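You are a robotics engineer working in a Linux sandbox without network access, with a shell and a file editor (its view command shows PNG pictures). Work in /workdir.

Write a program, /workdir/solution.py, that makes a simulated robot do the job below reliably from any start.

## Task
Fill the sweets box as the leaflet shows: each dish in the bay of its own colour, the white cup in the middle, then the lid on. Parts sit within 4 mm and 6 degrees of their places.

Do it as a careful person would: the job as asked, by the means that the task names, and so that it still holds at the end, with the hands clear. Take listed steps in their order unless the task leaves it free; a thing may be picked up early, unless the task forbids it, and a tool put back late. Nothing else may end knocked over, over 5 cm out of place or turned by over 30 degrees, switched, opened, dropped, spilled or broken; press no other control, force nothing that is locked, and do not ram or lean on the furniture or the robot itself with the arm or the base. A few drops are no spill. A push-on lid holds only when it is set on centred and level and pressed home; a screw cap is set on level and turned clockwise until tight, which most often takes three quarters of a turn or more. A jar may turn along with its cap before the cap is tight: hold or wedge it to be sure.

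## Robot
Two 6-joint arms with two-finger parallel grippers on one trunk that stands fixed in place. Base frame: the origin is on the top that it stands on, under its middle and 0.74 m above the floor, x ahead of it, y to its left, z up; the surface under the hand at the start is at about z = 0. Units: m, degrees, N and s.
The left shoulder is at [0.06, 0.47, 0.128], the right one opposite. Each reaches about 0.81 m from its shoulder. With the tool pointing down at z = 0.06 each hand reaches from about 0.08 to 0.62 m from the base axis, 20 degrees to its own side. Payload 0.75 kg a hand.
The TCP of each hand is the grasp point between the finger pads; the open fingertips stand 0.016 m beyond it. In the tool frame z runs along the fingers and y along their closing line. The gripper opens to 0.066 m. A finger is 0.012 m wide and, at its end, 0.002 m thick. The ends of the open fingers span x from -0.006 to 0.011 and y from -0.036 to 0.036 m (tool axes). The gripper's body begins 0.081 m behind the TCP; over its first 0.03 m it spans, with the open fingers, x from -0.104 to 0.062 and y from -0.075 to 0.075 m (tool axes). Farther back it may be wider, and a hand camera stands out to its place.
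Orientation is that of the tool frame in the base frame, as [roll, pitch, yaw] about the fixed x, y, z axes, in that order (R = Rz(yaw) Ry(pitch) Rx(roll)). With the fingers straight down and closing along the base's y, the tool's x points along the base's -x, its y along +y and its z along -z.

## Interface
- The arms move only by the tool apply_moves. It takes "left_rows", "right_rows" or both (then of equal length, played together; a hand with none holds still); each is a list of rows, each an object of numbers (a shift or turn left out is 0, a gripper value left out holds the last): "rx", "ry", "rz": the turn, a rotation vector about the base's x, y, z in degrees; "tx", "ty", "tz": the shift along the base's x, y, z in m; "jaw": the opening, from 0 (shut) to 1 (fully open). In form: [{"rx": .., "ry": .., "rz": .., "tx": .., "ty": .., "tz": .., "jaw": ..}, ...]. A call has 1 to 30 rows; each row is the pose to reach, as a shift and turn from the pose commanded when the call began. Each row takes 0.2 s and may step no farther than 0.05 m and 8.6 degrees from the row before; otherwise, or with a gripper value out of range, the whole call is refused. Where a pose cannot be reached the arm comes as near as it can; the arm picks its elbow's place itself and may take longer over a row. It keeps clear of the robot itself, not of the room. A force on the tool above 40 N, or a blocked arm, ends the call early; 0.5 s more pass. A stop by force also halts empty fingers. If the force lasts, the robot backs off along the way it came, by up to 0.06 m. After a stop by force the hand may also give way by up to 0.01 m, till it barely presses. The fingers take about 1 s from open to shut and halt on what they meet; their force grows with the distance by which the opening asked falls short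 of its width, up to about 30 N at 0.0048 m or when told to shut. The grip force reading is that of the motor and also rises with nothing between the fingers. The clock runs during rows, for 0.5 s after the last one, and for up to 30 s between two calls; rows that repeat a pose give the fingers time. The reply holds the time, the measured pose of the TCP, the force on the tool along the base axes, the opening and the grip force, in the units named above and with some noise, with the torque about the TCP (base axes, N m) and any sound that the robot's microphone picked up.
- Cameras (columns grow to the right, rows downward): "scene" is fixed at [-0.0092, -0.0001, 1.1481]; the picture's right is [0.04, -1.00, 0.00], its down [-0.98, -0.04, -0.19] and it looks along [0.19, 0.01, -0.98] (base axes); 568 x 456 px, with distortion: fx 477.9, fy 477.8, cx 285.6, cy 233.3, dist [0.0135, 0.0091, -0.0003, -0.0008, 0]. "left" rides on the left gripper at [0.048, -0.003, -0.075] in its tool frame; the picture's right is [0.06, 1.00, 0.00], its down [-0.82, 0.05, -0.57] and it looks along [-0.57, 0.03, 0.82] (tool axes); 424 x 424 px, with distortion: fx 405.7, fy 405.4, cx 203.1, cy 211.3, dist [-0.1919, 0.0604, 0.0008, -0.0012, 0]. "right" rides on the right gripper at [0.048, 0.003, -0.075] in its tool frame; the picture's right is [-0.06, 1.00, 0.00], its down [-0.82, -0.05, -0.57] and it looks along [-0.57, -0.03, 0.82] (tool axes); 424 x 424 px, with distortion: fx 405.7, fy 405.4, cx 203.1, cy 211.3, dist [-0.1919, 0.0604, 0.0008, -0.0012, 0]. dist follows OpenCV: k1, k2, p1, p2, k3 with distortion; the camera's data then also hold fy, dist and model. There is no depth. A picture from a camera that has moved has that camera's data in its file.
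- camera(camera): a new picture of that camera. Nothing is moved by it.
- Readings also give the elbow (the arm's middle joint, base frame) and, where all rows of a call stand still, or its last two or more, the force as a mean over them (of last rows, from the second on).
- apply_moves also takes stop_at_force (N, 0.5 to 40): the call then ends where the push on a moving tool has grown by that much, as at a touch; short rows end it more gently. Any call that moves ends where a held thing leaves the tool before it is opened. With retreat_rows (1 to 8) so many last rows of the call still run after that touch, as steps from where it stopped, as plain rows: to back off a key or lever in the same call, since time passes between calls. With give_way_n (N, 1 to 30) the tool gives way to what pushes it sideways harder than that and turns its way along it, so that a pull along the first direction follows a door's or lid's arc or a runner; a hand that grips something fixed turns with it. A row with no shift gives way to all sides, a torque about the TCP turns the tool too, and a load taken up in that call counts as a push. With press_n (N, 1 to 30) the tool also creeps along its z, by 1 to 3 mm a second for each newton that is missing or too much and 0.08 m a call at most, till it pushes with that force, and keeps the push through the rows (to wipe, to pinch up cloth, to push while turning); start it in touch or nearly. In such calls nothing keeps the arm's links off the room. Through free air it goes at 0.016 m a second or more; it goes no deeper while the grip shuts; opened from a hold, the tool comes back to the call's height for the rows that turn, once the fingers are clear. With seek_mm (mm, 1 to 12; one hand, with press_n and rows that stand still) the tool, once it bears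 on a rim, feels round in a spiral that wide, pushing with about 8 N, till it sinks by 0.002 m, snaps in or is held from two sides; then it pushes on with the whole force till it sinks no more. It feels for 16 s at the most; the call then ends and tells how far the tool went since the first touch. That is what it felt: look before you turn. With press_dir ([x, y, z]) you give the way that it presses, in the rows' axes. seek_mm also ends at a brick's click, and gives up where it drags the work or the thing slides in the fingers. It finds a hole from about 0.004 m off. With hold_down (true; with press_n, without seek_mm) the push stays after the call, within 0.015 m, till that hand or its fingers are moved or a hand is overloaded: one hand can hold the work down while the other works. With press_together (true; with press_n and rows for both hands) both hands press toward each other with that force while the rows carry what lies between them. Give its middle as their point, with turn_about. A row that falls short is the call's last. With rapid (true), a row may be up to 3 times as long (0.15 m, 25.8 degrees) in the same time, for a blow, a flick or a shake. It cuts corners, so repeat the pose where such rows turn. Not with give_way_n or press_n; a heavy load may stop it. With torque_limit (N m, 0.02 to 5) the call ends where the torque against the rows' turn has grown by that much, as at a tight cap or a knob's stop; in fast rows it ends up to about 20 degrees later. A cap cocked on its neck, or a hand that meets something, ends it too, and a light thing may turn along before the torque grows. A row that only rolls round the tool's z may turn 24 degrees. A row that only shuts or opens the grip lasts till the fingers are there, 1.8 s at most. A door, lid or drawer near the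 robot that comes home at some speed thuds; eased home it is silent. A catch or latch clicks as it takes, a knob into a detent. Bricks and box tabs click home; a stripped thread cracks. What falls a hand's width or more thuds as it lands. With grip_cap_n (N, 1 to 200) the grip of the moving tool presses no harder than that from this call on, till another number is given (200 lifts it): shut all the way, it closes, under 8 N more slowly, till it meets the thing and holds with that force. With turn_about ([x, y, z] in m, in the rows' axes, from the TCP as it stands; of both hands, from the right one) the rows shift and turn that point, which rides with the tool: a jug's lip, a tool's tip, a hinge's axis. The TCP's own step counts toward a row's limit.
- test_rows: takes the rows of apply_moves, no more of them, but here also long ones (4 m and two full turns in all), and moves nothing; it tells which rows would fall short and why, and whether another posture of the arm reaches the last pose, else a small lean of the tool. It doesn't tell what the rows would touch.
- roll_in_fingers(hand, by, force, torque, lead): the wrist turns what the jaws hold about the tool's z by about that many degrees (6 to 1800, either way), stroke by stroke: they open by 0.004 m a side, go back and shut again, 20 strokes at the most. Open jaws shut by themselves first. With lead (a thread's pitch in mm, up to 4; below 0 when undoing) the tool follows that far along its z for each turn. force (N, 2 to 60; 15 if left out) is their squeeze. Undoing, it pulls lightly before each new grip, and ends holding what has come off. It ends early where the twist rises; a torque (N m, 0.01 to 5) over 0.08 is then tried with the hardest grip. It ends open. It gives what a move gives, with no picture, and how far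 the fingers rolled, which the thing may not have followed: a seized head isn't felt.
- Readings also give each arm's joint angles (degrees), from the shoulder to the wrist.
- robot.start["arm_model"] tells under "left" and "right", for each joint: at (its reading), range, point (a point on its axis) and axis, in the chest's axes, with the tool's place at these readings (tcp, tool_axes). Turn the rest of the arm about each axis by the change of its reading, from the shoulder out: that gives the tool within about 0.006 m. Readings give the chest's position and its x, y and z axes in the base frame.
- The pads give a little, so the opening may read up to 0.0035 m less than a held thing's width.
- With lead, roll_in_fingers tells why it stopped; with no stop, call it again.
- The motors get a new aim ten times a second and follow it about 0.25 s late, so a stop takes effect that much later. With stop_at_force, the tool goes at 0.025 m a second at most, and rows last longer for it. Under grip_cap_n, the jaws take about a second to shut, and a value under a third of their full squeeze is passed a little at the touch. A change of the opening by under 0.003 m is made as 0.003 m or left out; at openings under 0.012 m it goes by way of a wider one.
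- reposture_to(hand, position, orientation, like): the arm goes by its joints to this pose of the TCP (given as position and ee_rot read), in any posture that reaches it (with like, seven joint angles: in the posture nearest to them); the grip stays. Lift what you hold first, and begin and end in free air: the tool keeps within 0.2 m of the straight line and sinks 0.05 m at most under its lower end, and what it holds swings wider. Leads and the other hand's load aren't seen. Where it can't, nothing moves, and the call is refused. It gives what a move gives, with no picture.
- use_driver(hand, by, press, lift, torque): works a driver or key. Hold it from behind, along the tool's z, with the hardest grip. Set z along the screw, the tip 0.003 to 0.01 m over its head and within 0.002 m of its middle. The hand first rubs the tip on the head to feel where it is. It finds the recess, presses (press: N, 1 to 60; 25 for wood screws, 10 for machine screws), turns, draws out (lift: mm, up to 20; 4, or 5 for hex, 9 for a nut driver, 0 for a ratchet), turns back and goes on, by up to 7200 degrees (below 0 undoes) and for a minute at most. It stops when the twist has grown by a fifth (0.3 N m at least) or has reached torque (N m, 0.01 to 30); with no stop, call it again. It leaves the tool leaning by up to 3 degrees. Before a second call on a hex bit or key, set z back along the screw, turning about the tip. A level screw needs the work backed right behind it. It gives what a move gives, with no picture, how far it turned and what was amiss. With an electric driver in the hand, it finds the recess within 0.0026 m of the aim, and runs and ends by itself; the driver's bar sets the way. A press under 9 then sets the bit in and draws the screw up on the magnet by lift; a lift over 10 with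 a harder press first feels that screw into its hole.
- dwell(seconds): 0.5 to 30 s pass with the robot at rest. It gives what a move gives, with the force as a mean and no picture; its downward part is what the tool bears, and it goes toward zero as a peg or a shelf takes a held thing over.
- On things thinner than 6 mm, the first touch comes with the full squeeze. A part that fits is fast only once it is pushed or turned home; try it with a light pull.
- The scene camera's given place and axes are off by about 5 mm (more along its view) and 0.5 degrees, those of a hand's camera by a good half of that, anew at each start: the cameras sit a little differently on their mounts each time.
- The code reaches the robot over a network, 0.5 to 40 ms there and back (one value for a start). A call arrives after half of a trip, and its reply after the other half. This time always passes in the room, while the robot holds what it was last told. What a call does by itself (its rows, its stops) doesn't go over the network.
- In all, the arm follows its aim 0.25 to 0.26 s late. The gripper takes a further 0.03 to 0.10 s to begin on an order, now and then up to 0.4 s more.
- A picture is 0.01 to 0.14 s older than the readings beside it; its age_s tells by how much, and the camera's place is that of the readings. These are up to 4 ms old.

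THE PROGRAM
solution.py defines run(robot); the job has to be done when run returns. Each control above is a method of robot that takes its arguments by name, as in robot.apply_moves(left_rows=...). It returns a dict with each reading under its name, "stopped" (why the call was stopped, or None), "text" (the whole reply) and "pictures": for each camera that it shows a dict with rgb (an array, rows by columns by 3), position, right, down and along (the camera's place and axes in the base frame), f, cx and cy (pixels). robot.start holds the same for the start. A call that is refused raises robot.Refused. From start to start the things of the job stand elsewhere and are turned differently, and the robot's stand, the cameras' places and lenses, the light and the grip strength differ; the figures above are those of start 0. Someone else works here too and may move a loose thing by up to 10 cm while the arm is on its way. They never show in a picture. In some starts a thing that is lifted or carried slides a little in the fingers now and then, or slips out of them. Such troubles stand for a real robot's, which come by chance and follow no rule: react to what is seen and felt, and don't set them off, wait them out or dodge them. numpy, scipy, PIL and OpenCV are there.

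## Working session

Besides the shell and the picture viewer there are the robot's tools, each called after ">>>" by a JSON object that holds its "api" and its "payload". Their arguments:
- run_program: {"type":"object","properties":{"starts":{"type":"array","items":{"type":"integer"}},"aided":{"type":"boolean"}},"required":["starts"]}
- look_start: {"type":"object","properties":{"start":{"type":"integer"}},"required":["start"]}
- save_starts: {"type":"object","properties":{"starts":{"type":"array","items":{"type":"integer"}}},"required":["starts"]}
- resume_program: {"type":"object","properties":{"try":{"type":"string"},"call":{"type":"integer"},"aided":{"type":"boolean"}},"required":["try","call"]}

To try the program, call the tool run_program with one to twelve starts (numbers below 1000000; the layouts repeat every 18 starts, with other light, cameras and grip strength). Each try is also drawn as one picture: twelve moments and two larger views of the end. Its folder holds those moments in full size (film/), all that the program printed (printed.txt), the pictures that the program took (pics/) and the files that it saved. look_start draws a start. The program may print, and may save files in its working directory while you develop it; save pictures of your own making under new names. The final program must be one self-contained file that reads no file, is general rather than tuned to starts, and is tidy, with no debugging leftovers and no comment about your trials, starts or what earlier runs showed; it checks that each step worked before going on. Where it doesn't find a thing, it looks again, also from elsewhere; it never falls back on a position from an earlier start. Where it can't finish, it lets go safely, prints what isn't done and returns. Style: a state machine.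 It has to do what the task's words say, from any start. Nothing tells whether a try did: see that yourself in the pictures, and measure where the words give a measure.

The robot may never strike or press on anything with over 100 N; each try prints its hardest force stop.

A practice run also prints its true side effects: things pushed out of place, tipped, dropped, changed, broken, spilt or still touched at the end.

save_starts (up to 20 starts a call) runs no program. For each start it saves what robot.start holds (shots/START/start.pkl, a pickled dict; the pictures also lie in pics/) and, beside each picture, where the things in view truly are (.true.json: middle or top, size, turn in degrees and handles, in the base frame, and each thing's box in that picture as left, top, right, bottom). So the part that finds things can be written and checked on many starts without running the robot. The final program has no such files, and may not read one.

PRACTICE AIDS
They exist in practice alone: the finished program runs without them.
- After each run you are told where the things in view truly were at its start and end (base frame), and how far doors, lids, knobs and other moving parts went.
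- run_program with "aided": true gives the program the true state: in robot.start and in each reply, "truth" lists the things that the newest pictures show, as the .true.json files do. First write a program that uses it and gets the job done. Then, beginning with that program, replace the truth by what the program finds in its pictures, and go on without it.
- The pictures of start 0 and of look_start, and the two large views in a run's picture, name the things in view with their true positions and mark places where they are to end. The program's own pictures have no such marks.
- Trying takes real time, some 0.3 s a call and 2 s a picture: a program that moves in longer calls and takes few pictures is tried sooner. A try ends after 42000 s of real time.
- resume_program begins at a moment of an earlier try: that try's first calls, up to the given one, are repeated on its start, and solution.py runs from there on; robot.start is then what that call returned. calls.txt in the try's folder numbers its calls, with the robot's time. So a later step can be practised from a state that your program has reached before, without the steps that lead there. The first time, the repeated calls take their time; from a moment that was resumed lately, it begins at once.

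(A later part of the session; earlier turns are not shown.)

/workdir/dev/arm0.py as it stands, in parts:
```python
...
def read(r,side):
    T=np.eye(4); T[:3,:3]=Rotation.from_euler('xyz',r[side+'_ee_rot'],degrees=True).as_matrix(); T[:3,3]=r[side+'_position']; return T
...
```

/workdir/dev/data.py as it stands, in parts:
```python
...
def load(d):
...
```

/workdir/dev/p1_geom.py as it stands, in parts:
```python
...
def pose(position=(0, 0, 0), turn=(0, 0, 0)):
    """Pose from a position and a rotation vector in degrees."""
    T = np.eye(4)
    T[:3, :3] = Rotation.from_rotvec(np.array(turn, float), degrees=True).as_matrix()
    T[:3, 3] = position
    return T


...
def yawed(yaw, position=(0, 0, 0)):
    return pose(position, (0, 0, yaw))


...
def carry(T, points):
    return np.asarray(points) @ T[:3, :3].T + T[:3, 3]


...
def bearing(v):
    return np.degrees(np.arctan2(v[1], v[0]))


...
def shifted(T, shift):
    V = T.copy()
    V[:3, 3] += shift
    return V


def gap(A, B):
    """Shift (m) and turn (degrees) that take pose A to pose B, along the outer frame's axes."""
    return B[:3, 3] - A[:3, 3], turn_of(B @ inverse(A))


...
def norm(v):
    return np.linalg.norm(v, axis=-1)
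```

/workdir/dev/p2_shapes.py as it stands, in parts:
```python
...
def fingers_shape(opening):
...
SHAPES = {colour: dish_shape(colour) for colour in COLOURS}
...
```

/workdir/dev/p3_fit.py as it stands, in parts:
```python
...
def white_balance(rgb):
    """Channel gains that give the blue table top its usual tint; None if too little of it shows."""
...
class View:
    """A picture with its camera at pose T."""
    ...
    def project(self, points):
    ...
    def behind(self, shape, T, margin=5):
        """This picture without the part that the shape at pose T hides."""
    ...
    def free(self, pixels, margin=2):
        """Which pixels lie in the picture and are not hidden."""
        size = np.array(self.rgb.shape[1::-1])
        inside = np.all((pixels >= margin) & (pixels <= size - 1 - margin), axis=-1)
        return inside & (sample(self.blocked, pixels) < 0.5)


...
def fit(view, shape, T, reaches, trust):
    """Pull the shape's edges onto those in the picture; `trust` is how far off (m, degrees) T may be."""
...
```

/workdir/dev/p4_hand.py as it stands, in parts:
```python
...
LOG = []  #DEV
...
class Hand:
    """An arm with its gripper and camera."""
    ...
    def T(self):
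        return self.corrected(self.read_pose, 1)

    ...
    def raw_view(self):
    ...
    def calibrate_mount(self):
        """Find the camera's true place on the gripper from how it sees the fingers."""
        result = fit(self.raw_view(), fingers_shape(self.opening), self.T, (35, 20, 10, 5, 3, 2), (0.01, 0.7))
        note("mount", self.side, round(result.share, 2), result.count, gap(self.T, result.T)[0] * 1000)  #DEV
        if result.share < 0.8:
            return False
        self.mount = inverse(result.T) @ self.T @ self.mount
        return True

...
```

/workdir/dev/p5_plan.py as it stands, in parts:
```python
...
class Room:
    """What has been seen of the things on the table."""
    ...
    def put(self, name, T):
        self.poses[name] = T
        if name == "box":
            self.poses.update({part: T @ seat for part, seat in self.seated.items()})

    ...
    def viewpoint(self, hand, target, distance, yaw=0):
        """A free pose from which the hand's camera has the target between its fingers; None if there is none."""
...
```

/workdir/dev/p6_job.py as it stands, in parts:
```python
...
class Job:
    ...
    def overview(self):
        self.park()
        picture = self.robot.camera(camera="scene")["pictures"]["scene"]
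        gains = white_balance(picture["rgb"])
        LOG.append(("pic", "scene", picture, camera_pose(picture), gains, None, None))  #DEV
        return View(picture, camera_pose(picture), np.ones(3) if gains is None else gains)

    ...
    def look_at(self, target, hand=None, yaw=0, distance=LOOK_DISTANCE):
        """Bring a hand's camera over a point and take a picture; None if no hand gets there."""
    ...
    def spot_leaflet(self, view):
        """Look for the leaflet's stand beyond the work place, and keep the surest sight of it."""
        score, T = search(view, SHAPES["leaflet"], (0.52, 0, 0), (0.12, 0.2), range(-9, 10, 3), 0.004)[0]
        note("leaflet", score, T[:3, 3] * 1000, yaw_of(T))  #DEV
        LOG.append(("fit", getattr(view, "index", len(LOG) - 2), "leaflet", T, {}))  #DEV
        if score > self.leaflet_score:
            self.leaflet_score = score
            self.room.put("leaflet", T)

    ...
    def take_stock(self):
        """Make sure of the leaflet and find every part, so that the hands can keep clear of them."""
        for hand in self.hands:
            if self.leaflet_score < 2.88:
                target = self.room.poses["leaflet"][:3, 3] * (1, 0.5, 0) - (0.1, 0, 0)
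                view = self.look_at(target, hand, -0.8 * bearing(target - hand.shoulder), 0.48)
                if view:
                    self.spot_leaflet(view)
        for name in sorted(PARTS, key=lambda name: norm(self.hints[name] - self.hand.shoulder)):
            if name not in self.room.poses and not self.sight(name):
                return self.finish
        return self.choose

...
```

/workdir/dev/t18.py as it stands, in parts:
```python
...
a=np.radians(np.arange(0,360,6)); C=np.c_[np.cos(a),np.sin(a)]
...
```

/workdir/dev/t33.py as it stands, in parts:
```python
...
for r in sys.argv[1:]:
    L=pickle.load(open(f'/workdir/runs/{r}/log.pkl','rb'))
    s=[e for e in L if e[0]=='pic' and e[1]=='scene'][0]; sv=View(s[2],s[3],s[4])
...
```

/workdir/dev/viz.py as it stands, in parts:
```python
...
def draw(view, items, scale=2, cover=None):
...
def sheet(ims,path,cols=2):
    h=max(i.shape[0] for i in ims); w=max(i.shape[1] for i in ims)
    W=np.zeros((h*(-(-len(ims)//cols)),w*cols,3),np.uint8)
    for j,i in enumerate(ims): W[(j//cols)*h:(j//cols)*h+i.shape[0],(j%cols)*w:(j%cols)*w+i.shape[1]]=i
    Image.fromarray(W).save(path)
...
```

>>> {"api": "run_program", "payload": {"starts": [19,30,31,32,33,34,35,36]}}

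```text
start 19: the program ran to its end; ended at 635 s after 426 calls; force stops 0; side effects: none; picture: runs/018_start19/film.png
truly, at the start (base frame, m): lacquer sweets box middle [0.308, -0.067, 0.01], turned -89.0 degrees; candied coconut dish middle [0.275, 0.104, 0.025], turned 18.0 degrees; candied ginger dish middle [0.209, 0.286, 0.021], turned -50.0 degrees; candied kumquat dish middle [0.499, 0.204, 0.025], turned -9.0 degrees; candied lotus seed dish middle [0.359, 0.364, 0.019], turned -158.0 degrees; candied tamarind dish middle [0.35, 0.24, 0.025], turned -40.0 degrees; candied winter melon dish middle [0.174, 0.13, 0.015], turned 75.0 degrees; melon seed cup middle [0.5, -0.083, 0.022], turned 179.0 degrees; sweets box lid middle [0.418, -0.434, 0.049], turned -176.0 degrees; sweet dish board middle [0.375, 0.2, 0.005], turned -90.0 degrees; sweets box leaflet middle [0.645, -0.096, 0.133], turned -91.0 degrees; sweets lid board middle [0.337, -0.338, 0.005], turned -87.0 degrees
truly, at the end (base frame, m): lacquer sweets box middle [0.309, -0.068, 0.01], turned -90.0 degrees; candied coconut dish middle [0.365, -0.069, 0.021], turned -90.0 degrees; candied kumquat dish middle [0.28, -0.019, 0.021], turned 30.0 degrees; candied lotus seed dish middle [0.253, -0.068, 0.021], turned 90.0 degrees; candied tamarind dish middle [0.282, -0.118, 0.021], turned 150.0 degrees; candied winter melon dish middle [0.338, -0.116, 0.021], turned -150.0 degrees; melon seed cup middle [0.309, -0.067, 0.028], turned 150.0 degrees; sweets box lid middle [0.31, -0.067, 0.046], turned -150.0 degrees; sweets lid board middle [0.337, -0.338, 0.005], turned -87.0 degrees; sweet dish board middle [0.375, 0.2, 0.005], turned -90.0 degrees
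The box is filled and its lid is on.
tries [1, 1, 1, 1, 1, 2, 1, 1] t 634.5

start 30: the program ran to its end; ended at 650 s after 470 calls; force stops 0; side effects: none; picture: runs/018_start30/film.png
truly, at the start (base frame, m): lacquer sweets box middle [0.325, -0.089, 0.01], turned -87.0 degrees; candied coconut dish middle [0.526, 0.243, 0.021], turned 74.0 degrees; candied ginger dish middle [0.189, 0.287, 0.022], turned -110.0 degrees; candied kumquat dish middle [0.394, 0.114, 0.025], turned -124.0 degrees; candied lotus seed dish middle [0.336, 0.291, 0.025], turned 122.0 degrees; candied tamarind dish middle [0.433, 0.259, 0.025], turned 93.0 degrees; candied winter melon dish middle [0.24, 0.096, 0.025], turned -16.0 degrees; melon seed cup middle [0.252, -0.395, 0.032], turned -4.0 degrees; sweets box lid middle [0.401, -0.383, 0.05], turned 87.0 degrees; sweet dish board middle [0.356, 0.193, 0.005], turned -87.0 degrees; sweets lid board middle [0.344, -0.373, 0.005], turned -90.0 degrees; sweets box leaflet middle [0.66, -0.078, 0.133], turned -88.0 degrees
truly, at the end (base frame, m): lacquer sweets box middle [0.326, -0.087, 0.01], turned -87.0 degrees; candied coconut dish middle [0.382, -0.083, 0.021], turned -88.0 degrees; candied ginger dish middle [0.351, -0.038, 0.021], turned -27.0 degrees; candied kumquat dish middle [0.295, -0.039, 0.021], turned 33.0 degrees; candied lotus seed dish middle [0.27, -0.09, 0.021], turned 93.0 degrees; candied tamarind dish middle [0.301, -0.137, 0.021], turned 153.0 degrees; candied winter melon dish middle [0.356, -0.133, 0.021], turned -147.0 degrees; melon seed cup middle [0.327, -0.087, 0.028], turned -27.0 degrees; sweets box lid middle [0.327, -0.086, 0.046], turned 93.0 degrees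; sweets lid board middle [0.344, -0.373, 0.005], turned -90.0 degrees; sweet dish board middle [0.356, 0.193, 0.005], turned -87.0 degrees
The box is filled and its lid is on.
tries [2, 1, 1, 1, 2, 2, 1, 1] t 649.6

start 31: the program ran to its end; ended at 464 s after 338 calls; force stops 0; side effects: none; picture: runs/018_start31/film.png
truly, at the start (base frame, m): lacquer sweets box middle [0.331, 0.029, 0.01], turned -95.0 degrees; candied coconut dish middle [0.53, 0.342, 0.024], turned -24.0 degrees; candied ginger dish middle [0.212, 0.335, 0.023], turned -173.0 degrees; candied kumquat dish middle [0.427, 0.384, 0.025], turned 81.0 degrees; candied lotus seed dish middle [0.167, 0.215, 0.015], turned 137.0 degrees; candied tamarind dish middle [0.332, 0.423, 0.025], turned 110.0 degrees; candied winter melon dish middle [0.432, 0.219, 0.025], turned -138.0 degrees; melon seed cup middle [0.167, -0.153, 0.022], turned 148.0 degrees; sweets box lid middle [0.396, -0.364, 0.049], turned -101.0 degrees; sweets lid board middle [0.337, -0.27, 0.005], turned -99.0 degrees; sweet dish board middle [0.375, 0.3, 0.005], turned -90.0 degrees; sweets box leaflet middle [0.65, 0.02, 0.133], turned -91.0 degrees
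truly, at the end (base frame, m): lacquer sweets box middle [0.331, 0.029, 0.01], turned -95.0 degrees; candied coconut dish middle [0.387, 0.023, 0.021], turned -95.0 degrees; candied ginger dish middle [0.362, 0.074, 0.021], turned -35.0 degrees; candied kumquat dish middle [0.308, 0.079, 0.021], turned 25.0 degrees; candied lotus seed dish middle [0.275, 0.033, 0.021], turned 85.0 degrees; candied tamarind dish middle [0.298, -0.018, 0.021], turned 145.0 degrees; candied winter melon dish middle [0.355, -0.022, 0.021], turned -155.0 degrees; melon seed cup middle [0.33, 0.03, 0.028], turned 85.0 degrees; sweets box lid middle [0.332, 0.029, 0.046], turned -35.0 degrees; sweet dish board middle [0.375, 0.3, 0.005], turned -90.0 degrees; sweets lid board middle [0.337, -0.27, 0.005], turned -99.0 degrees; cake box leaflet middle [0.08, -0.801, 0.133], turned 0.0 degrees
The box is filled and its lid is on.
tries [1, 1, 1, 1, 1, 1, 1, 1] t 463.8

start 32: the program ran to its end; ended at 617 s after 441 calls; force stops 0; side effects: none; picture: runs/018_start32/film.png
truly, at the start (base frame, m): lacquer sweets box middle [0.326, 0.018, 0.01], turned -89.0 degrees; candied coconut dish middle [0.17, 0.227, 0.015], turned 55.0 degrees; candied ginger dish middle [0.364, 0.226, 0.025], turned -129.0 degrees; candied kumquat dish middle [0.455, 0.238, 0.025], turned 90.0 degrees; candied lotus seed dish middle [0.538, 0.392, 0.023], turned 3.0 degrees; candied tamarind dish middle [0.432, 0.41, 0.025], turned 93.0 degrees; candied winter melon dish middle [0.19, 0.359, 0.019], turned -65.0 degrees; melon seed cup middle [0.484, -0.038, 0.022], turned 31.0 degrees; sweets box lid middle [0.218, -0.274, 0.049], turned 143.0 degrees; sweets lid board middle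 [0.374, -0.264, 0.005], turned -89.0 degrees; sweet dish board middle [0.375, 0.3, 0.005], turned -90.0 degrees
truly, at the end (base frame, m): lacquer sweets box middle [0.329, 0.018, 0.01], turned -89.0 degrees; candied coconut dish middle [0.386, 0.017, 0.021], turned -89.0 degrees; candied ginger dish middle [0.356, 0.067, 0.021], turned -29.0 degrees; candied kumquat dish middle [0.3, 0.067, 0.021], turned 31.0 degrees; candied lotus seed dish middle [0.274, 0.016, 0.021], turned 91.0 degrees; candied tamarind dish middle [0.303, -0.032, 0.021], turned 151.0 degrees; candied winter melon dish middle [0.358, -0.031, 0.021], turned -149.0 degrees; melon seed cup middle [0.33, 0.018, 0.028], turned 32.0 degrees; sweets box lid middle [0.33, 0.019, 0.046], turned 151.0 degrees; sweet dish board middle [0.375, 0.3, 0.005], turned -90.0 degrees; sweets lid board middle [0.374, -0.264, 0.005], turned -89.0 degrees; cake box leaflet middle [0.08, -0.801, 0.133], turned 0.0 degrees
The box is filled and its lid is on.
tries [2, 1, 1, 1, 1, 1, 1, 2] t 617.5

start 33: the program ran to its end; ended at 610 s after 466 calls; force stops 0; side effects: none; picture: runs/018_start33/film.png
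truly, at the start (base frame, m): lacquer sweets box middle [0.252, -0.023, 0.01], turned -93.0 degrees; candied coconut dish middle [0.269, 0.409, 0.022], turned 96.0 degrees; candied ginger dish middle [0.299, 0.308, 0.025], turned 180.0 degrees; candied kumquat dish middle [0.314, 0.182, 0.025], turned -137.0 degrees; candied lotus seed dish middle [0.124, 0.177, 0.015], turned -86.0 degrees; candied tamarind dish middle [0.411, 0.339, 0.025], turned 72.0 degrees; candied winter melon dish middle [0.207, 0.189, 0.025], turned -84.0 degrees; melon seed cup middle [0.18, -0.306, 0.032], turned -135.0 degrees; sweets box lid middle [0.375, -0.29, 0.05], turned -90.0 degrees; sweets lid board middle [0.325, -0.29, 0.005], turned -90.0 degrees; sweet dish board middle [0.3, 0.261, 0.005], turned -84.0 degrees; sweets box leaflet middle [0.608, -0.019, 0.133], turned -89.0 degrees
truly, at the end (base frame, m): lacquer sweets box middle [0.252, -0.023, 0.01], turned -93.0 degrees; candied coconut dish middle [0.309, -0.027, 0.021], turned -93.0 degrees; candied ginger dish middle [0.282, 0.024, 0.021], turned -33.0 degrees; candied kumquat dish middle [0.228, 0.027, 0.021], turned 27.0 degrees; candied lotus seed dish middle [0.196, -0.021, 0.021], turned 87.0 degrees; candied tamarind dish middle [0.222, -0.071, 0.021], turned 147.0 degrees; candied winter melon dish middle [0.279, -0.073, 0.021], turned -153.0 degrees; melon seed cup middle [0.253, -0.022, 0.028], turned -153.0 degrees; sweets box lid middle [0.253, -0.021, 0.046], turned -93.0 degrees; sweets lid board middle [0.325, -0.29, 0.005], turned -90.0 degrees; sweet dish board middle [0.3, 0.261, 0.005], turned -84.0 degrees
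Interrupted in step 'deliver': stopped in row 19 (left hand): the held thing left the tool; the commanded pose is now the measured one
Interrupted in step 'grip': stopped in row 6 (right hand): the held thing left the tool; the commanded pose is now the measured one
The box is filled and its lid is on.
tries [1, 1, 1, 2, 1, 2, 4, 1] t 610.4

start 34: the program ran to its end; ended at 661 s after 475 calls; force stops 0; side effects: none; picture: runs/018_start34/film.png
truly, at the start (base frame, m): lacquer sweets box middle [0.351, -0.068, 0.01], turned -91.0 degrees; candied coconut dish middle [0.182, 0.249, 0.015], turned -69.0 degrees; candied ginger dish middle [0.253, 0.358, 0.02], turned 24.0 degrees; candied kumquat dish middle [0.455, 0.272, 0.025], turned -49.0 degrees; candied lotus seed dish middle [0.171, 0.034, 0.015], turned -81.0 degrees; candied tamarind dish middle [0.382, 0.364, 0.015], turned -177.0 degrees; candied winter melon dish middle [0.352, 0.121, 0.025], turned -23.0 degrees; melon seed cup middle [0.22, -0.262, 0.032], turned -91.0 degrees; sweets box lid middle [0.39, -0.408, 0.05], turned -8.0 degrees; sweet dish board middle [0.375, 0.2, 0.005], turned -90.0 degrees; sweets lid board middle [0.361, -0.329, 0.005], turned -91.0 degrees; sweets box leaflet middle [0.648, -0.053, 0.133], turned -92.0 degrees
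truly, at the end (base frame, m): lacquer sweets box middle [0.349, -0.07, 0.01], turned -90.0 degrees; candied coconut dish middle [0.405, -0.07, 0.021], turned -91.0 degrees; candied ginger dish middle [0.378, -0.021, 0.021], turned -30.0 degrees; candied kumquat dish middle [0.321, -0.023, 0.021], turned 30.0 degrees; candied lotus seed dish middle [0.294, -0.069, 0.021], turned 90.0 degrees; candied tamarind dish middle [0.321, -0.119, 0.021], turned 150.0 degrees; candied winter melon dish middle [0.376, -0.12, 0.021], turned -150.0 degrees; melon seed cup middle [0.35, -0.07, 0.028], turned -90.0 degrees; sweets box lid middle [0.349, -0.069, 0.046], turned 30.0 degrees; sweets lid board middle [0.361, -0.329, 0.005], turned -91.0 degrees; sweet dish board middle [0.375, 0.2, 0.005], turned -90.0 degrees
Interrupted in step 'deliver': stopped in row 7 (left hand): the held thing left the tool; the commanded pose is now the measured one
The box is filled and its lid is on.
tries [3, 1, 1, 1, 1, 2, 1, 1] t 660.7

start 35: the program ran to its end; ended at 529 s after 403 calls; force stops 0; side effects: none; picture: runs/018_start35/film.png
truly, at the start (base frame, m): lacquer sweets box middle [0.337, -0.056, 0.01], turned -90.0 degrees; candied coconut dish middle [0.469, 0.215, 0.025], turned -77.0 degrees; candied ginger dish middle [0.227, 0.344, 0.023], turned -46.0 degrees; candied kumquat dish middle [0.479, 0.106, 0.025], turned 96.0 degrees; candied lotus seed dish middle [0.35, 0.305, 0.025], turned 106.0 degrees; candied tamarind dish middle [0.521, 0.333, 0.025], turned 21.0 degrees; candied winter melon dish middle [0.169, 0.144, 0.015], turned -146.0 degrees; melon seed cup middle [0.493, -0.13, 0.022], turned -118.0 degrees; sweets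 box lid middle [0.412, -0.392, 0.05], turned -100.0 degrees; sweet dish board middle [0.375, 0.2, 0.005], turned -90.0 degrees; sweets box leaflet middle [0.651, -0.039, 0.133], turned -90.0 degrees; sweets lid board middle [0.355, -0.373, 0.005], turned -100.0 degrees
truly, at the end (base frame, m): lacquer sweets box middle [0.339, -0.055, 0.01], turned -90.0 degrees; candied coconut dish middle [0.394, -0.055, 0.021], turned -90.0 degrees; candied ginger dish middle [0.366, -0.006, 0.021], turned -30.0 degrees; candied kumquat dish middle [0.31, -0.006, 0.021], turned 31.0 degrees; candied lotus seed dish middle [0.282, -0.055, 0.021], turned 90.0 degrees; candied tamarind dish middle [0.312, -0.104, 0.021], turned 150.0 degrees; candied winter melon dish middle [0.366, -0.104, 0.021], turned -150.0 degrees; melon seed cup middle [0.339, -0.055, 0.028], turned -150.0 degrees; sweets box lid middle [0.339, -0.056, 0.046], turned -90.0 degrees; sweets lid board middle [0.355, -0.373, 0.005], turned -100.0 degrees; sweet dish board middle [0.375, 0.2, 0.005], turned -90.0 degrees
The box is filled and its lid is on.
tries [1, 1, 1, 1, 1, 1, 2, 1] t 529.2

start 36: the program ran to its end; ended at 545 s after 407 calls; force stops 0; side effects: none; picture: runs/018_start36/film.png
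truly, at the start (base frame, m): lacquer sweets box middle [0.323, -0.035, 0.01], turned -88.0 degrees; candied coconut dish middle [0.125, 0.288, 0.015], turned -54.0 degrees; candied ginger dish middle [0.121, 0.142, 0.015], turned -93.0 degrees; candied kumquat dish middle [0.405, 0.188, 0.025], turned 90.0 degrees; candied lotus seed dish middle [0.284, 0.409, 0.02], turned -20.0 degrees; candied tamarind dish middle [0.427, 0.322, 0.025], turned 68.0 degrees; candied winter melon dish middle [0.266, 0.219, 0.025], turned -158.0 degrees; melon seed cup middle [0.408, -0.207, 0.032], turned 98.0 degrees; sweets box lid middle [0.31, -0.415, 0.05], turned -176.0 degrees; sweet dish board middle [0.325, 0.25, 0.005], turned -90.0 degrees; sweets lid board middle [0.302, -0.325, 0.005], turned -82.0 degrees; sweets box leaflet middle [0.615, 0.011, 0.133], turned -91.0 degrees
truly, at the end (base frame, m): lacquer sweets box middle [0.325, -0.04, 0.01], turned -89.0 degrees; candied coconut dish middle [0.382, -0.04, 0.021], turned -89.0 degrees; candied ginger dish middle [0.352, 0.008, 0.021], turned -28.0 degrees; candied kumquat dish middle [0.296, 0.008, 0.021], turned 31.0 degrees; candied lotus seed dish middle [0.269, -0.042, 0.021], turned 92.0 degrees; candied tamarind dish middle [0.299, -0.088, 0.021], turned 151.0 degrees; candied winter melon dish middle [0.355, -0.088, 0.021], turned -149.0 degrees; melon seed cup middle [0.324, -0.039, 0.028], turned 92.0 degrees; sweets box lid middle [0.326, -0.039, 0.046], turned -149.0 degrees; sweets lid board middle [0.302, -0.325, 0.005], turned -82.0 degrees; sweet dish board middle [0.325, 0.25, 0.005], turned -90.0 degrees; cake box leaflet middle [0.03, -0.851, 0.133], turned 0.0 degrees
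The box is filled and its lid is on.
tries [2, 1, 1, 1, 1, 2, 1, 1] t 544.7
```

```bash
cd /workdir/dev; python summ.py 018; for d in ../runs/018_*; do echo $d $(grep " leaflet " $d/notes.txt | tr '\n' '|'); done; I=$(grep " leaflet " ../runs/018_start19/notes.txt | cut -d' ' -f1 | tail -2 | head -1); python show.py 018_start19 $((I-3))-$((I+16)) 1
```

```text
018_start19 tries [1, 1, 1, 1, 1, 2, 1, 1] t 634.5 | seat xy 1.8 z -0.6..1.7 (0.2) tilt 0.5 yaw 0.6 | leaflet 0.72 leaflet 0.50 777:relay:pink 871:find:pink
018_start30 tries [2, 1, 1, 1, 2, 2, 1, 1] t 649.6 | seat xy 1.2 z -0.7..1.9 (0.1) tilt 0.6 yaw 0.7 | leaflet 0.50 100:relay:red 226:find:red 738:relay:yellow 819:find:yellow 965:relay:pink 1057:find:pink
018_start31 tries [1, 1, 1, 1, 1, 1, 1, 1] t 463.8 | seat xy 1.4 z -0.4..1.9 (0.1) tilt 0.4 yaw 0.4 | leaflet 0.52 leaflet 0.44 977:weak:box:0.72
018_start32 tries [2, 1, 1, 1, 1, 1, 1, 2] t 617.5 | seat xy 2.0 z -1.0..1.8 (0.3) tilt 0.9 yaw 0.5 | leaflet 0.51 leaflet 0.74 1221:weak:box:0.76 1298:weak:lid:0.75 1304:weak:lid:0.73 1316:weak:lid:0.78 1365:weak:box:0.77 1373:weak:box:0.61 1381:LOST:box 1383:find_box:lid 1421:weak:box:0.76 1437:weak:box:0.76 1445:weak:box:0.71 1453:weak:box:0.72 1461:weak:box:0.74
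018_start33 tries [1, 1, 1, 2, 1, 2, 4, 1] t 610.4 | seat xy 2.1 z -0.8..1.6 (0.2) tilt 0.5 yaw 0.4 | mount 0.75 leaflet 0.46 leaflet 0.63 457:relay:purple 529:find:purple 583:STOP[stopped in row 19 (left hand): the held thing left the ] 584:recover:purple 589:find:purple 737:relay:pink 815:find:pink 1182:STOP[stopped in row 6 (right hand): the held thing left the ] 1183:recover:white 1188:find:white 1425:weak:box:0.76
018_start34 tries [3, 1, 1, 1, 1, 2, 1, 1] t 660.7 | seat xy 2.1 z -0.5..2.3 (0.1) tilt 0.6 yaw 0.6 | leaflet 0.56 171:STOP[stopped in row 7 (left hand): the held thing left the t] 172:recover:red 175:find:red 182:relay:red 261:find:red 942:relay:pink 1012:find:pink 1459:weak:lid:0.79
018_start35 tries [1, 1, 1, 1, 1, 1, 2, 1] t 529.2 | seat xy 1.7 z -0.6..1.5 (0.0) tilt 0.9 yaw 0.5 | leaflet 0.58 1017:LOST:white 1019:find:white
018_start36 tries [2, 1, 1, 1, 1, 2, 1, 1] t 544.7 | seat xy 1.6 z -0.4..2.3 (0.1) tilt 0.3 yaw 0.5 | mount 0.52 mount 0.53 leaflet 0.50 leaflet 0.54 127:LOST:red 129:find:red 848:relay:pink 923:find:pink
../runs/018_start19 11 leaflet 0.72 [564.0, -192.0, 0.0] 3.00|59 leaflet 0.90 [552.0, -104.0, 0.0] -3.00|66 leaflet 0.50 [556.0, -96.0, 0.0] -3.00|
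../runs/018_start30 11 leaflet 0.99 [584.0, -80.0, 0.0] 3.00|57 leaflet 0.81 [576.0, -80.0, 0.0] 3.00|64 leaflet 0.50 [572.0, -80.0, 0.0] 0.00|
../runs/018_start31 11 leaflet 0.99 [564.0, 24.0, 0.0] 0.00|57 leaflet 0.52 [608.0, -4.0, 0.0] 0.00|66 leaflet 0.44 [560.0, -40.0, 0.0] -6.00|
../runs/018_start32 11 leaflet 1.00 [572.0, 28.0, 0.0] 0.00|55 leaflet 0.51 [536.0, 44.0, 0.0] 9.00|64 leaflet 0.74 [596.0, 72.0, 0.0] -9.00|
../runs/018_start33 13 leaflet 1.00 [508.0, -16.0, 0.0] 0.00|57 leaflet 0.46 [636.0, -92.0, 0.0] 6.00|66 leaflet 0.63 [508.0, -12.0, 0.0] -9.00|
../runs/018_start34 11 leaflet 0.98 [556.0, -40.0, 0.0] 0.00|57 leaflet 0.96 [560.0, -48.0, 0.0] -3.00|64 leaflet 0.56 [400.0, -28.0, 0.0] 9.00|
../runs/018_start35 11 leaflet 0.99 [564.0, -44.0, 0.0] 0.00|57 leaflet 0.97 [556.0, -32.0, 0.0] 0.00|64 leaflet 0.58 [584.0, 20.0, 0.0] -9.00|
../runs/018_start36 13 leaflet 1.00 [520.0, 12.0, 0.0] 0.00|57 leaflet 0.50 [520.0, 44.0, 0.0] 0.00|68 leaflet 0.54 [556.0, 64.0, 0.0] -9.00|Traceback (most recent call last):
  File "/workdir/dev/show.py", line 25, in <module>
    sheet([render(P[i],sc,'plain' in sys.argv) for i in ids],'/tmp/a.png',min(len(ids),max(1,int(1750/(424*sc)))))
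           ~~~~~~^^^^^^^^^^^^^^^^^^^^^^^^^^^^^
  File "/workdir/dev/show.py", line 18, in render
    s=shape_of(name,seated); a=draw(w,[(s,T)],scale); b=draw(w,[],scale); m=(a!=b).any(-1); im[m]=a[m]
                               ~~~~^^^^^^^^^^^^^^^^^
  File "/workdir/dev/viz.py", line 10, in draw
    p,n,f,e=outline(view,shape,T)
            ~~~~~~~^^^^^^^^^^^^^^
  File "/workdir/dev/p3_fit.py", line 129, in outline
    along = np.concatenate([(np.arange(n) + 0.5) / n for n in counts])[:, None]
            ~~~~~~~~~~~~~~^^^^^^^^^^^^^^^^^^^^^^^^^^^^^^^^^^^^^^^^^^^^
ValueError: need at least one array to concatenate
```

View /tmp/a.png

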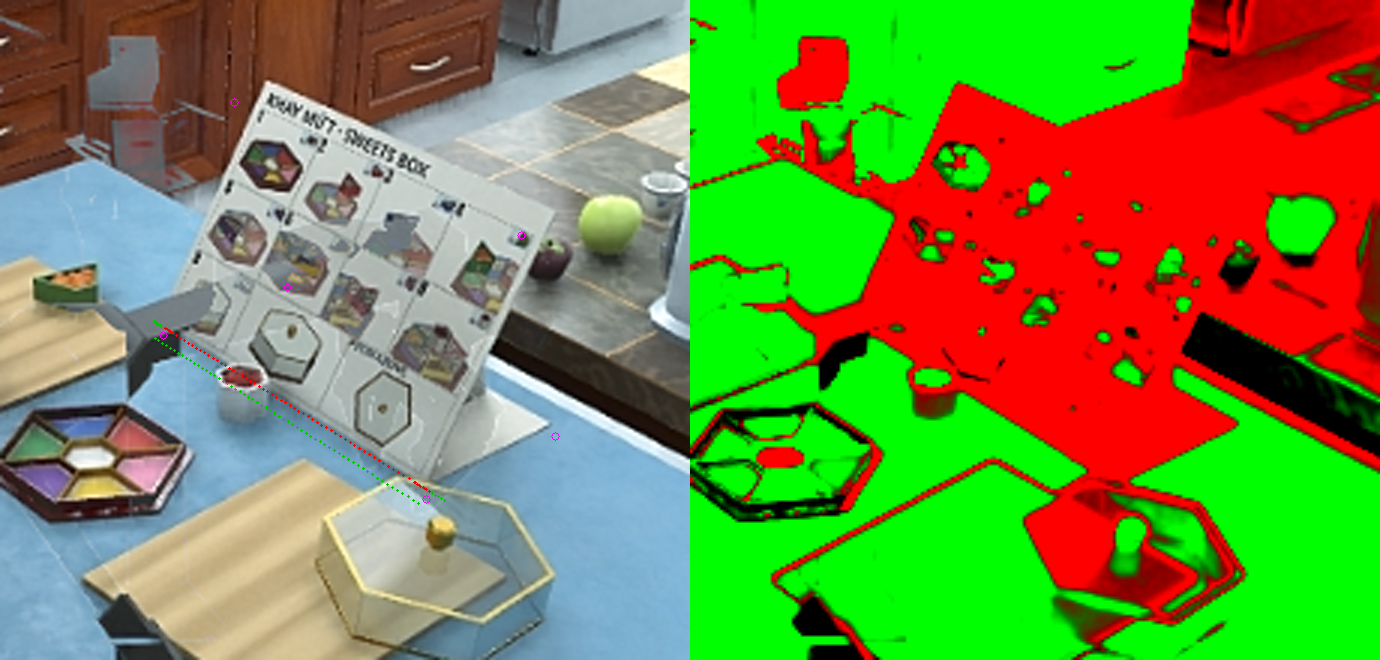

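```bash
cd /workdir/dev; cat > t38.py <<'E'
import pickle,glob,sys
from p6_job import *
ims=[]
for d in sorted(glob.glob('/workdir/runs/018_*'))[:6]:
    L=pickle.load(open(d+'/log.pkl','rb'))
    for e in [e for e in L if e[0]=='fit' and e[2]=='leaflet'][1:]:
        p=L[e[1]]; v=View(p[2],p[3],p[4]); im=np.clip(v.rgb,0,255).astype(np.uint8).copy()
        for c,q in SHAPES['leaflet'].marks:
            for x in v.project(carry(e[3],q)): cv2.circle(im,tuple(int(a) for a in x),1,(255,0,0) if c=='paper' else (0,200,0),-1)
        cv2.putText(im,d[-2:]+p[1],(5,415),0,0.8,(255,255,0),2); ims.append(cv2.resize(im,None,fx=.75,fy=.75))
cv2.imwrite('/tmp/a.png',np.vstack([np.hstack(ims[i:i+4]) for i in (0,4,8)])[...,::-1])
E
python t38.py
```

```text
(no output)
```

View /tmp/a.png

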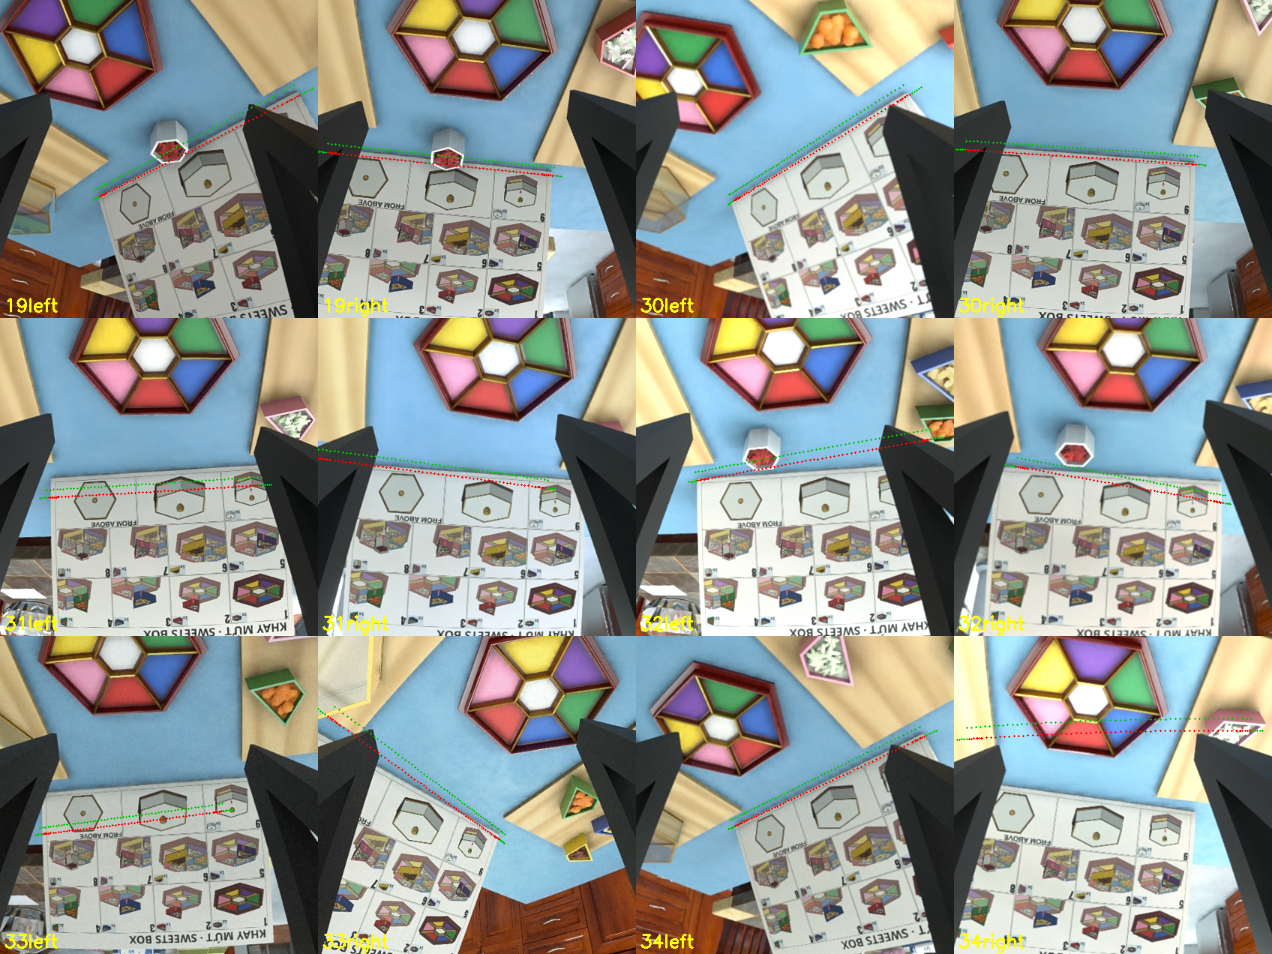

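```bash
cd /workdir/dev; cat > t39.py <<'E'
import pickle,glob,sys
from p6_job import *
class R: pass
R.start=pickle.load(open('/workdir/shots/1/start.pkl','rb'))
hands=[Hand(R,s) for s in('left','right')]; room=Room(); rng=np.random.default_rng(0)
pic=R.start['pictures']['left']; base={}
for h in hands: base[h]=View(R.start['pictures'][h.side],h.T@h.mount,np.ones(3)).behind(fingers_shape(0.066),h.T)
cases=[(rng.uniform(.5,.57),rng.uniform(-.1,.03),rng.uniform(-.1,.1)) for _ in range(30)]
res=[]
for dx,k,dist in itertools.product((-0.1,-0.05,0,0.05),(0,0.2,0.4,0.8),(0.42,0.48,0.54)):
    ok=[]
    for x,y,e in cases:
        T0=yawed(0,(x,y,0)); room.put('leaflet',shifted(T0,(0,e,0))); o=[]
        for h in hands:
            t=np.array([x+dx,(y+e)*.5,0]); T=room.viewpoint(h,t,dist,-k*bearing(t-h.shoulder))
            if T is None: o.append(0); continue
            v=base[h]; v.T=T@h.mount
            o.append(all(v.free(v.project(carry(T0,p))).mean()>0.8 for c,p in SHAPES['leaflet'].marks))
        ok.append(o)
    ok=np.array(ok); res.append((ok.max(1).mean(),ok.mean(0),dx,k,dist))
for r in sorted(res,key=lambda r:-r[0]-r[1].sum())[:8]: print(r)
E
python t39.py
```

```text
(np.float64(1.0), array([1. , 0.8]), 0, 0, 0.54)
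(np.float64(1.0), array([1.        , 0.66666667]), -0.05, 0, 0.54)
(np.float64(0.9666666666666667), array([0.96666667, 0.63333333]), 0, 0.2, 0.54)
(np.float64(1.0), array([0.93333333, 0.5       ]), 0, 0, 0.48)
(np.float64(1.0), array([0.9, 0.4]), -0.05, 0, 0.48)
(np.float64(0.9333333333333333), array([0.83333333, 0.4       ]), 0, 0.8, 0.54)
(np.float64(0.8666666666666667), array([0.83333333, 0.43333333]), -0.05, 0.2, 0.54)
(np.float64(0.8), array([0.6       , 0.56666667]), 0.05, 0.8, 0.54)
```

```bash
cd /workdir/dev; python - <<'E'
def sub(f,a,b):
    s=open(f).read(); assert s.count(a)==1,(f,a,s.count(a)); open(f,'w').write(s.replace(a,b))
sub('p6_job.py','''            if self.leaflet_score < 2.88:
                target = self.room.poses["leaflet"][:3, 3] * (1, 0.5, 0) - (0.1, 0, 0)
                view = self.look_at(target, hand, -0.8 * bearing(target - hand.shoulder), 0.48)
''','''            if self.leaflet_score < 0.88:
                view = self.look_at(self.room.poses["leaflet"][:3, 3] * (1, 0.5, 0), hand, distance=0.54)
''')
sub('p6_job.py','''        LOG.append(("fit", getattr(view, "index", len(LOG) - 2), "leaflet", T, {}))  #DEV
''','')
E
grep " mount " ../runs/018_start36/notes.txt ../runs/018_start33/notes.txt; cat > t40.py <<'E'
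import pickle,glob,sys
from p6_job import *
from viz import draw,sheet
ims=[]
for r in sys.argv[1:]:
    L=pickle.load(open(f'/workdir/runs/{r}/log.pkl','rb'))
    for i,e in enumerate(L[:14]):
        if e[0]=='note' and e[1].startswith('mount') and float(e[1].split()[2])<0.9:
            p=L[i-1]; v=View(p[2],p[3],p[4]); s=fingers_shape(p[6])
            r_=fit(v,s,p[5],(35, 20, 10, 5, 3, 2), (0.01, 0.7))
            ims.append(draw(v,[(s,r_.T)],1))
sheet(ims,'/tmp/a.png',3)
E
python t40.py 018_start36 018_start33 016_start23 015_start14
```

```text
../runs/018_start36/notes.txt:2 mount left 0.52 89 [-0.8, 2.2, -6.8]
../runs/018_start36/notes.txt:6 mount left 0.53 89 [-1.6, 2.1, -5.9]
../runs/018_start36/notes.txt:8 mount right 0.98 165 [3.3, 2.3, -3.3]
../runs/018_start33/notes.txt:2 mount left 1.00 162 [2.6, -0.0, -2.5]
../runs/018_start33/notes.txt:6 mount right 0.75 115 [-4.4, 2.2, 5.8]
../runs/018_start33/notes.txt:10 mount right 1.00 159 [-4.5, 3.1, 2.5]
```

View /tmp/a.png

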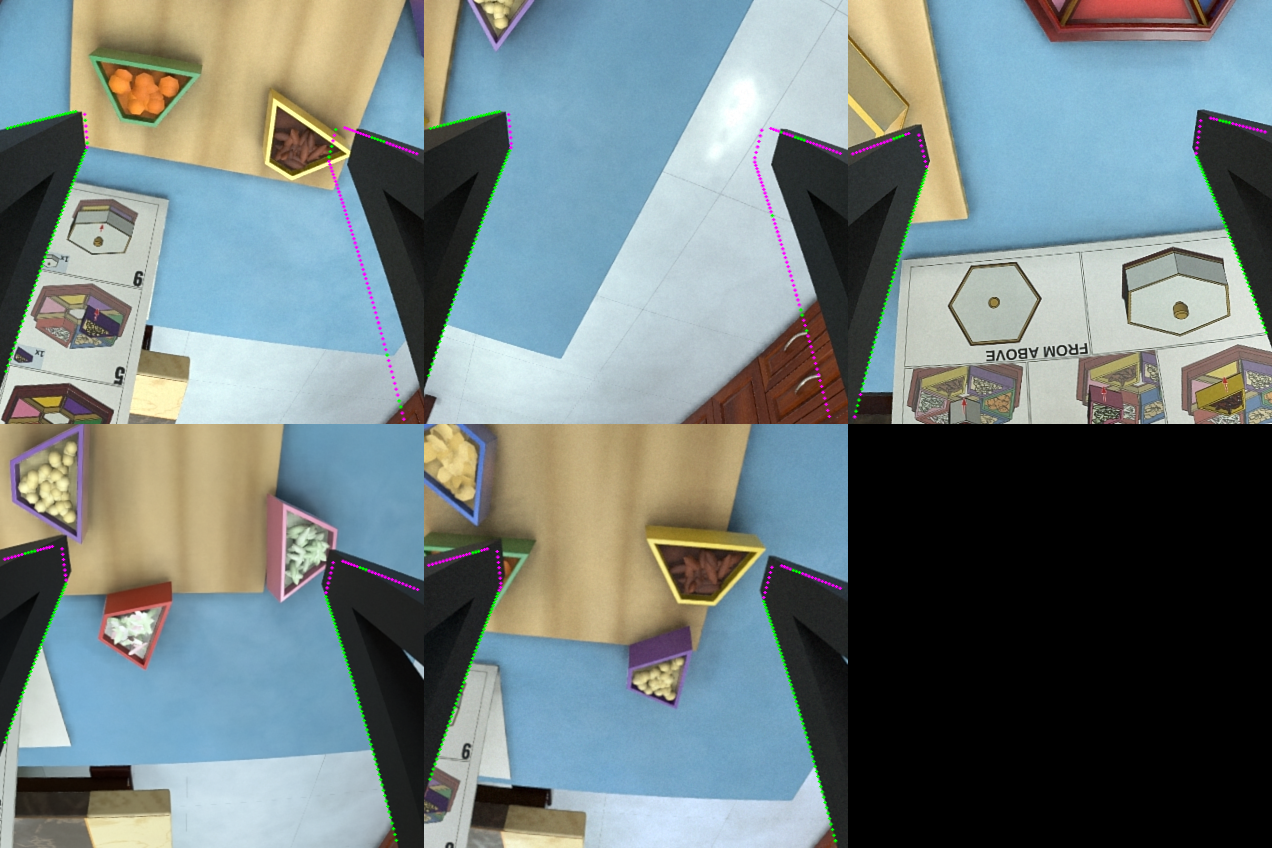

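```bash
cd /workdir/dev; python - <<'E'
def sub(f,a,b):
    s=open(f).read(); assert s.count(a)==1,(f,a,s.count(a)); open(f,'w').write(s.replace(a,b))
sub('p4_hand.py','''        result = fit(self.raw_view(), fingers_shape(self.opening), self.T, (35, 20, 10, 5, 3, 2), (0.01, 0.7))
''','''        view, shape = self.raw_view(), fingers_shape(self.opening)
        results = [fit(view, shape, self.T @ pose(shift), (35, 20, 10, 5, 3, 2), (0.01, 0.7))
                   for shift in itertools.product((-0.004, 0.004), repeat=3)]
        result = max(results, key=lambda result: result.merit)
''')
sub('p4_hand.py','''        if result.share < 0.8:
            return False''','''        if result.share < 0.85:
            return False''')
E
cat > t41.py <<'E'
import pickle,glob,sys,time
from p6_job import *
def cal(v,T,w):
    s=fingers_shape(w); old=fit(v,s,T,(35, 20, 10, 5, 3, 2), (0.01, 0.7))
    R=[fit(v,s,T@pose(sh),(35, 20, 10, 5, 3, 2), (0.01, 0.7)) for sh in itertools.product((-0.004,0.004),repeat=3)]
    b=max(R,key=lambda r:r.merit)
    return old.share,b.share,sum(r.share>0.9 for r in R),norm(gap(old.T,b.T)[0])*1000,norm(gap(T,b.T)[0])*1000,norm(gap(T,b.T)[1])
out=[]; t=time.time()
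for d in sorted(glob.glob('/workdir/shots/*')):
    class R: pass
    R.start=pickle.load(open(d+'/start.pkl','rb'))
    for s in('left','right'):
        h=Hand(R,s); p=R.start['pictures'][s]; g=white_balance(p['rgb'])
        out.append(cal(View(p,h.T@h.mount,np.ones(3) if g is None else g),h.T,h.opening))
for r in ('018_start36','018_start33','016_start23','015_start14'):
    L=pickle.load(open(f'/workdir/runs/{r}/log.pkl','rb'))
    for i,e in enumerate(L[:14]):
        if e[0]=='note' and e[1].startswith('mount') and float(e[1].split()[2])<0.9:
            p=L[i-1]; out.append(cal(View(p[2],p[3],p[4]),p[5],p[6]))
out=np.array(out); print(len(out),time.time()-t); print(np.round(out[(out[:,0]<0.93)|(out[:,1]<0.93)],2)); print(np.round(np.percentile(out,[0,10,50,90,100],axis=0),2))
E
python t41.py
```

```text
81 26.213984489440918
[[0.74 1.   2.   3.14 6.48 0.18]
 [0.75 1.   3.   3.73 4.27 0.32]
 [0.73 0.97 3.   3.7  3.14 0.31]
 [0.68 1.   2.   4.35 5.88 0.43]
 [0.87 0.99 2.   0.85 5.08 0.66]
 [0.52 1.   2.   9.47 6.17 0.27]
 [0.53 1.   3.   8.49 6.18 0.25]
 [0.75 0.99 1.   3.3  6.   0.04]
 [0.71 0.99 3.   4.81 4.36 0.42]
 [0.74 0.97 3.   3.99 3.14 0.31]]
[[ 0.52  0.97  1.    0.    0.19  0.04]
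 [ 0.75  0.99  2.    0.    1.76  0.16]
 [ 1.    1.    5.    0.    3.93  0.32]
 [ 1.    1.    6.    3.14  6.71  0.59]
 [ 1.    1.    8.    9.47 10.57  0.66]]
```

```bash
cd /workdir/dev; sed -n '/STATE approach lid/,$p' ../runs/018_start32/notes.txt | cut -c1-110 | grep -v "track lid 0.9\|track lid 1.0" | head -70; python show.py 018_start32 1297,1315,1364,1372,1380,1420,1444,1460 1
```

```text
1294 STATE approach lid right 515.70
1298 track lid 0.75 86 moved [0.5, -3.5, -2.2] [-0.5, -0.0, -0.7]
1300 off 0.02 [16.6, 2.4, -51.6] [-0.9, 0.5, -0.9]
1304 track lid 0.73 89 moved [0.6, -0.7, -0.8] [-1.9, 0.1, -3.2]
1306 off 0.02 [1.9, 0.9, 3.2] [-0.9, -0.5, -2.7]
1310 track lid 0.82 101 moved [-0.6, 0.1, 0.0] [-0.0, 0.2, -0.2]
1312 off 0.02 [1.6, 3.8, 4.1] [1.0, -0.2, -0.6]
1316 track lid 0.78 95 moved [0.1, 0.2, 0.1] [0.1, -0.0, -0.1]
1318 off 0.02 [-0.1, 0.4, 1.0] [0.3, -0.0, 0.3]
1322 track lid 0.80 104 moved [-0.2, -0.4, 0.2] [-0.1, 0.1, -0.7]
1324 off 0 [-2.5, -4.9, -4.3] [-0.7, 0.3, -0.3]
1328 track lid 0.89 121 moved [0.1, -0.1, 0.1] [-0.1, 0.0, -0.1]
1330 off 0 [0.1, 0.2, 0.3] [0.1, -0.2, -0.5]
1331 STATE grip lid right 529.60
1333 grip 25.20 32.90
1337 track lid 0.88 67 moved [-0.2, -0.4, -0.0] [0.1, 0.0, -0.1]
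1339 STATE deliver lid right 533.20
1349 track box 0.89 399 moved [-0.2, -0.2, -0.0] [-0.1, 0.1, -0.1]
1351 STATE lower lid right 540.50
1357 track box 0.84 375 moved [-0.3, 0.4, 0.3] [0.0, 0.3, -0.1]
1359 off 38.00 [-0.2, -1.0, -1.0] [-0.4, 0.4, -0.4]
1363 track lid 0.86 70 moved [-0.1, 0.4, 0.2] [1.9, 0.2, 2.2]
1365 track box 0.77 339 moved [0.0, 0.0, 0.2] [-0.0, -0.2, -0.1]
1367 off 21.00 [0.5, 1.4, 2.8] [-1.6, -0.4, -2.2]
1371 track lid 0.86 68 moved [0.1, 0.1, -0.2] [0.2, -0.1, 0.7]
1373 track box 0.61 274 moved [-0.1, -0.1, -0.5] [-0.2, -0.1, 0.0]
1375 off 21.00 [-0.2, 2.7, -0.1] [0.1, -0.2, -0.8]
1379 track lid 0.84 66 moved [-0.4, -0.2, 0.5] [-0.0, 0.1, 0.1]
1381 track box LOST
1383 STATE find_box lid right 550.20
1393 spot box 0.98 925 [329.8, 20.2, 0.4] 1.92 0.16
1395 STATE deliver lid left 567.70
1403 track lid 0.88 68 moved [0.3, 0.2, -0.4] [0.0, -0.1, -0.7]
1405 track box 0.87 404 moved [1.3, -4.3, -1.7] [-0.0, 0.2, 0.1]
1407 STATE lower lid right 582.40
1413 track box 0.87 399 moved [-0.0, -0.1, 0.1] [-0.1, 0.1, -0.0]
1415 off 38.00 [-1.4, -3.2, 0.4] [0.0, 0.4, -0.6]
1421 track box 0.76 351 moved [0.0, 0.1, 0.1] [-0.1, 0.0, -0.0]
1423 off 38.00 [-0.0, 1.2, -0.4] [0.2, 0.2, -0.6]
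1429 track box 0.81 369 moved [-0.0, -0.0, -0.1] [0.1, -0.1, -0.2]
1431 off 21.00 [-1.4, -0.0, -2.7] [-0.3, -0.0, 0.1]
1437 track box 0.76 345 moved [-0.1, -0.1, 0.4] [-0.1, -0.1, -0.0]
1439 off 21.00 [0.2, -0.3, 3.0] [-0.4, -0.2, 0.1]
1445 track box 0.71 323 moved [-0.2, -0.3, -0.5] [-0.0, -0.0, -0.1]
1447 off 9.00 [1.6, 0.3, -3.4] [-0.1, 0.3, -0.1]
1453 track box 0.72 321 moved [0.2, 0.2, 0.4] [0.1, -0.1, 0.0]
1455 off 9.00 [-0.0, 0.5, 0.9] [-0.5, -0.1, -0.1]
1461 track box 0.74 347 moved [-0.0, -0.1, -0.6] [0.0, -0.0, -0.0]
1463 off 1.00 [0.6, 1.0, -1.9] [-0.2, 0.2, -0.1]
1464 STATE set_down lid right 597.90
1467 down [0.1, 1.4, -0.3] [-0.1, -1.7, 5.7]
1470 down [0.1, 0.0, 0.0] [-0.8, -1.5, 9.8]
1473 down [0.7, 0.7, -1.0] [4.6, 7.7, 13.6]
1478 STATE inspect lid right 605.20
1483 track box 0.81 623 moved [0.8, 1.6, 0.1] [0.1, 0.0, 0.6]
1489 SEAT lid [-0.2, 0.5, 1.8] [0.4, -0.4, -0.0]
1490 STATE choose lid right 608.10
1491 STATE finish None right 608.10
```

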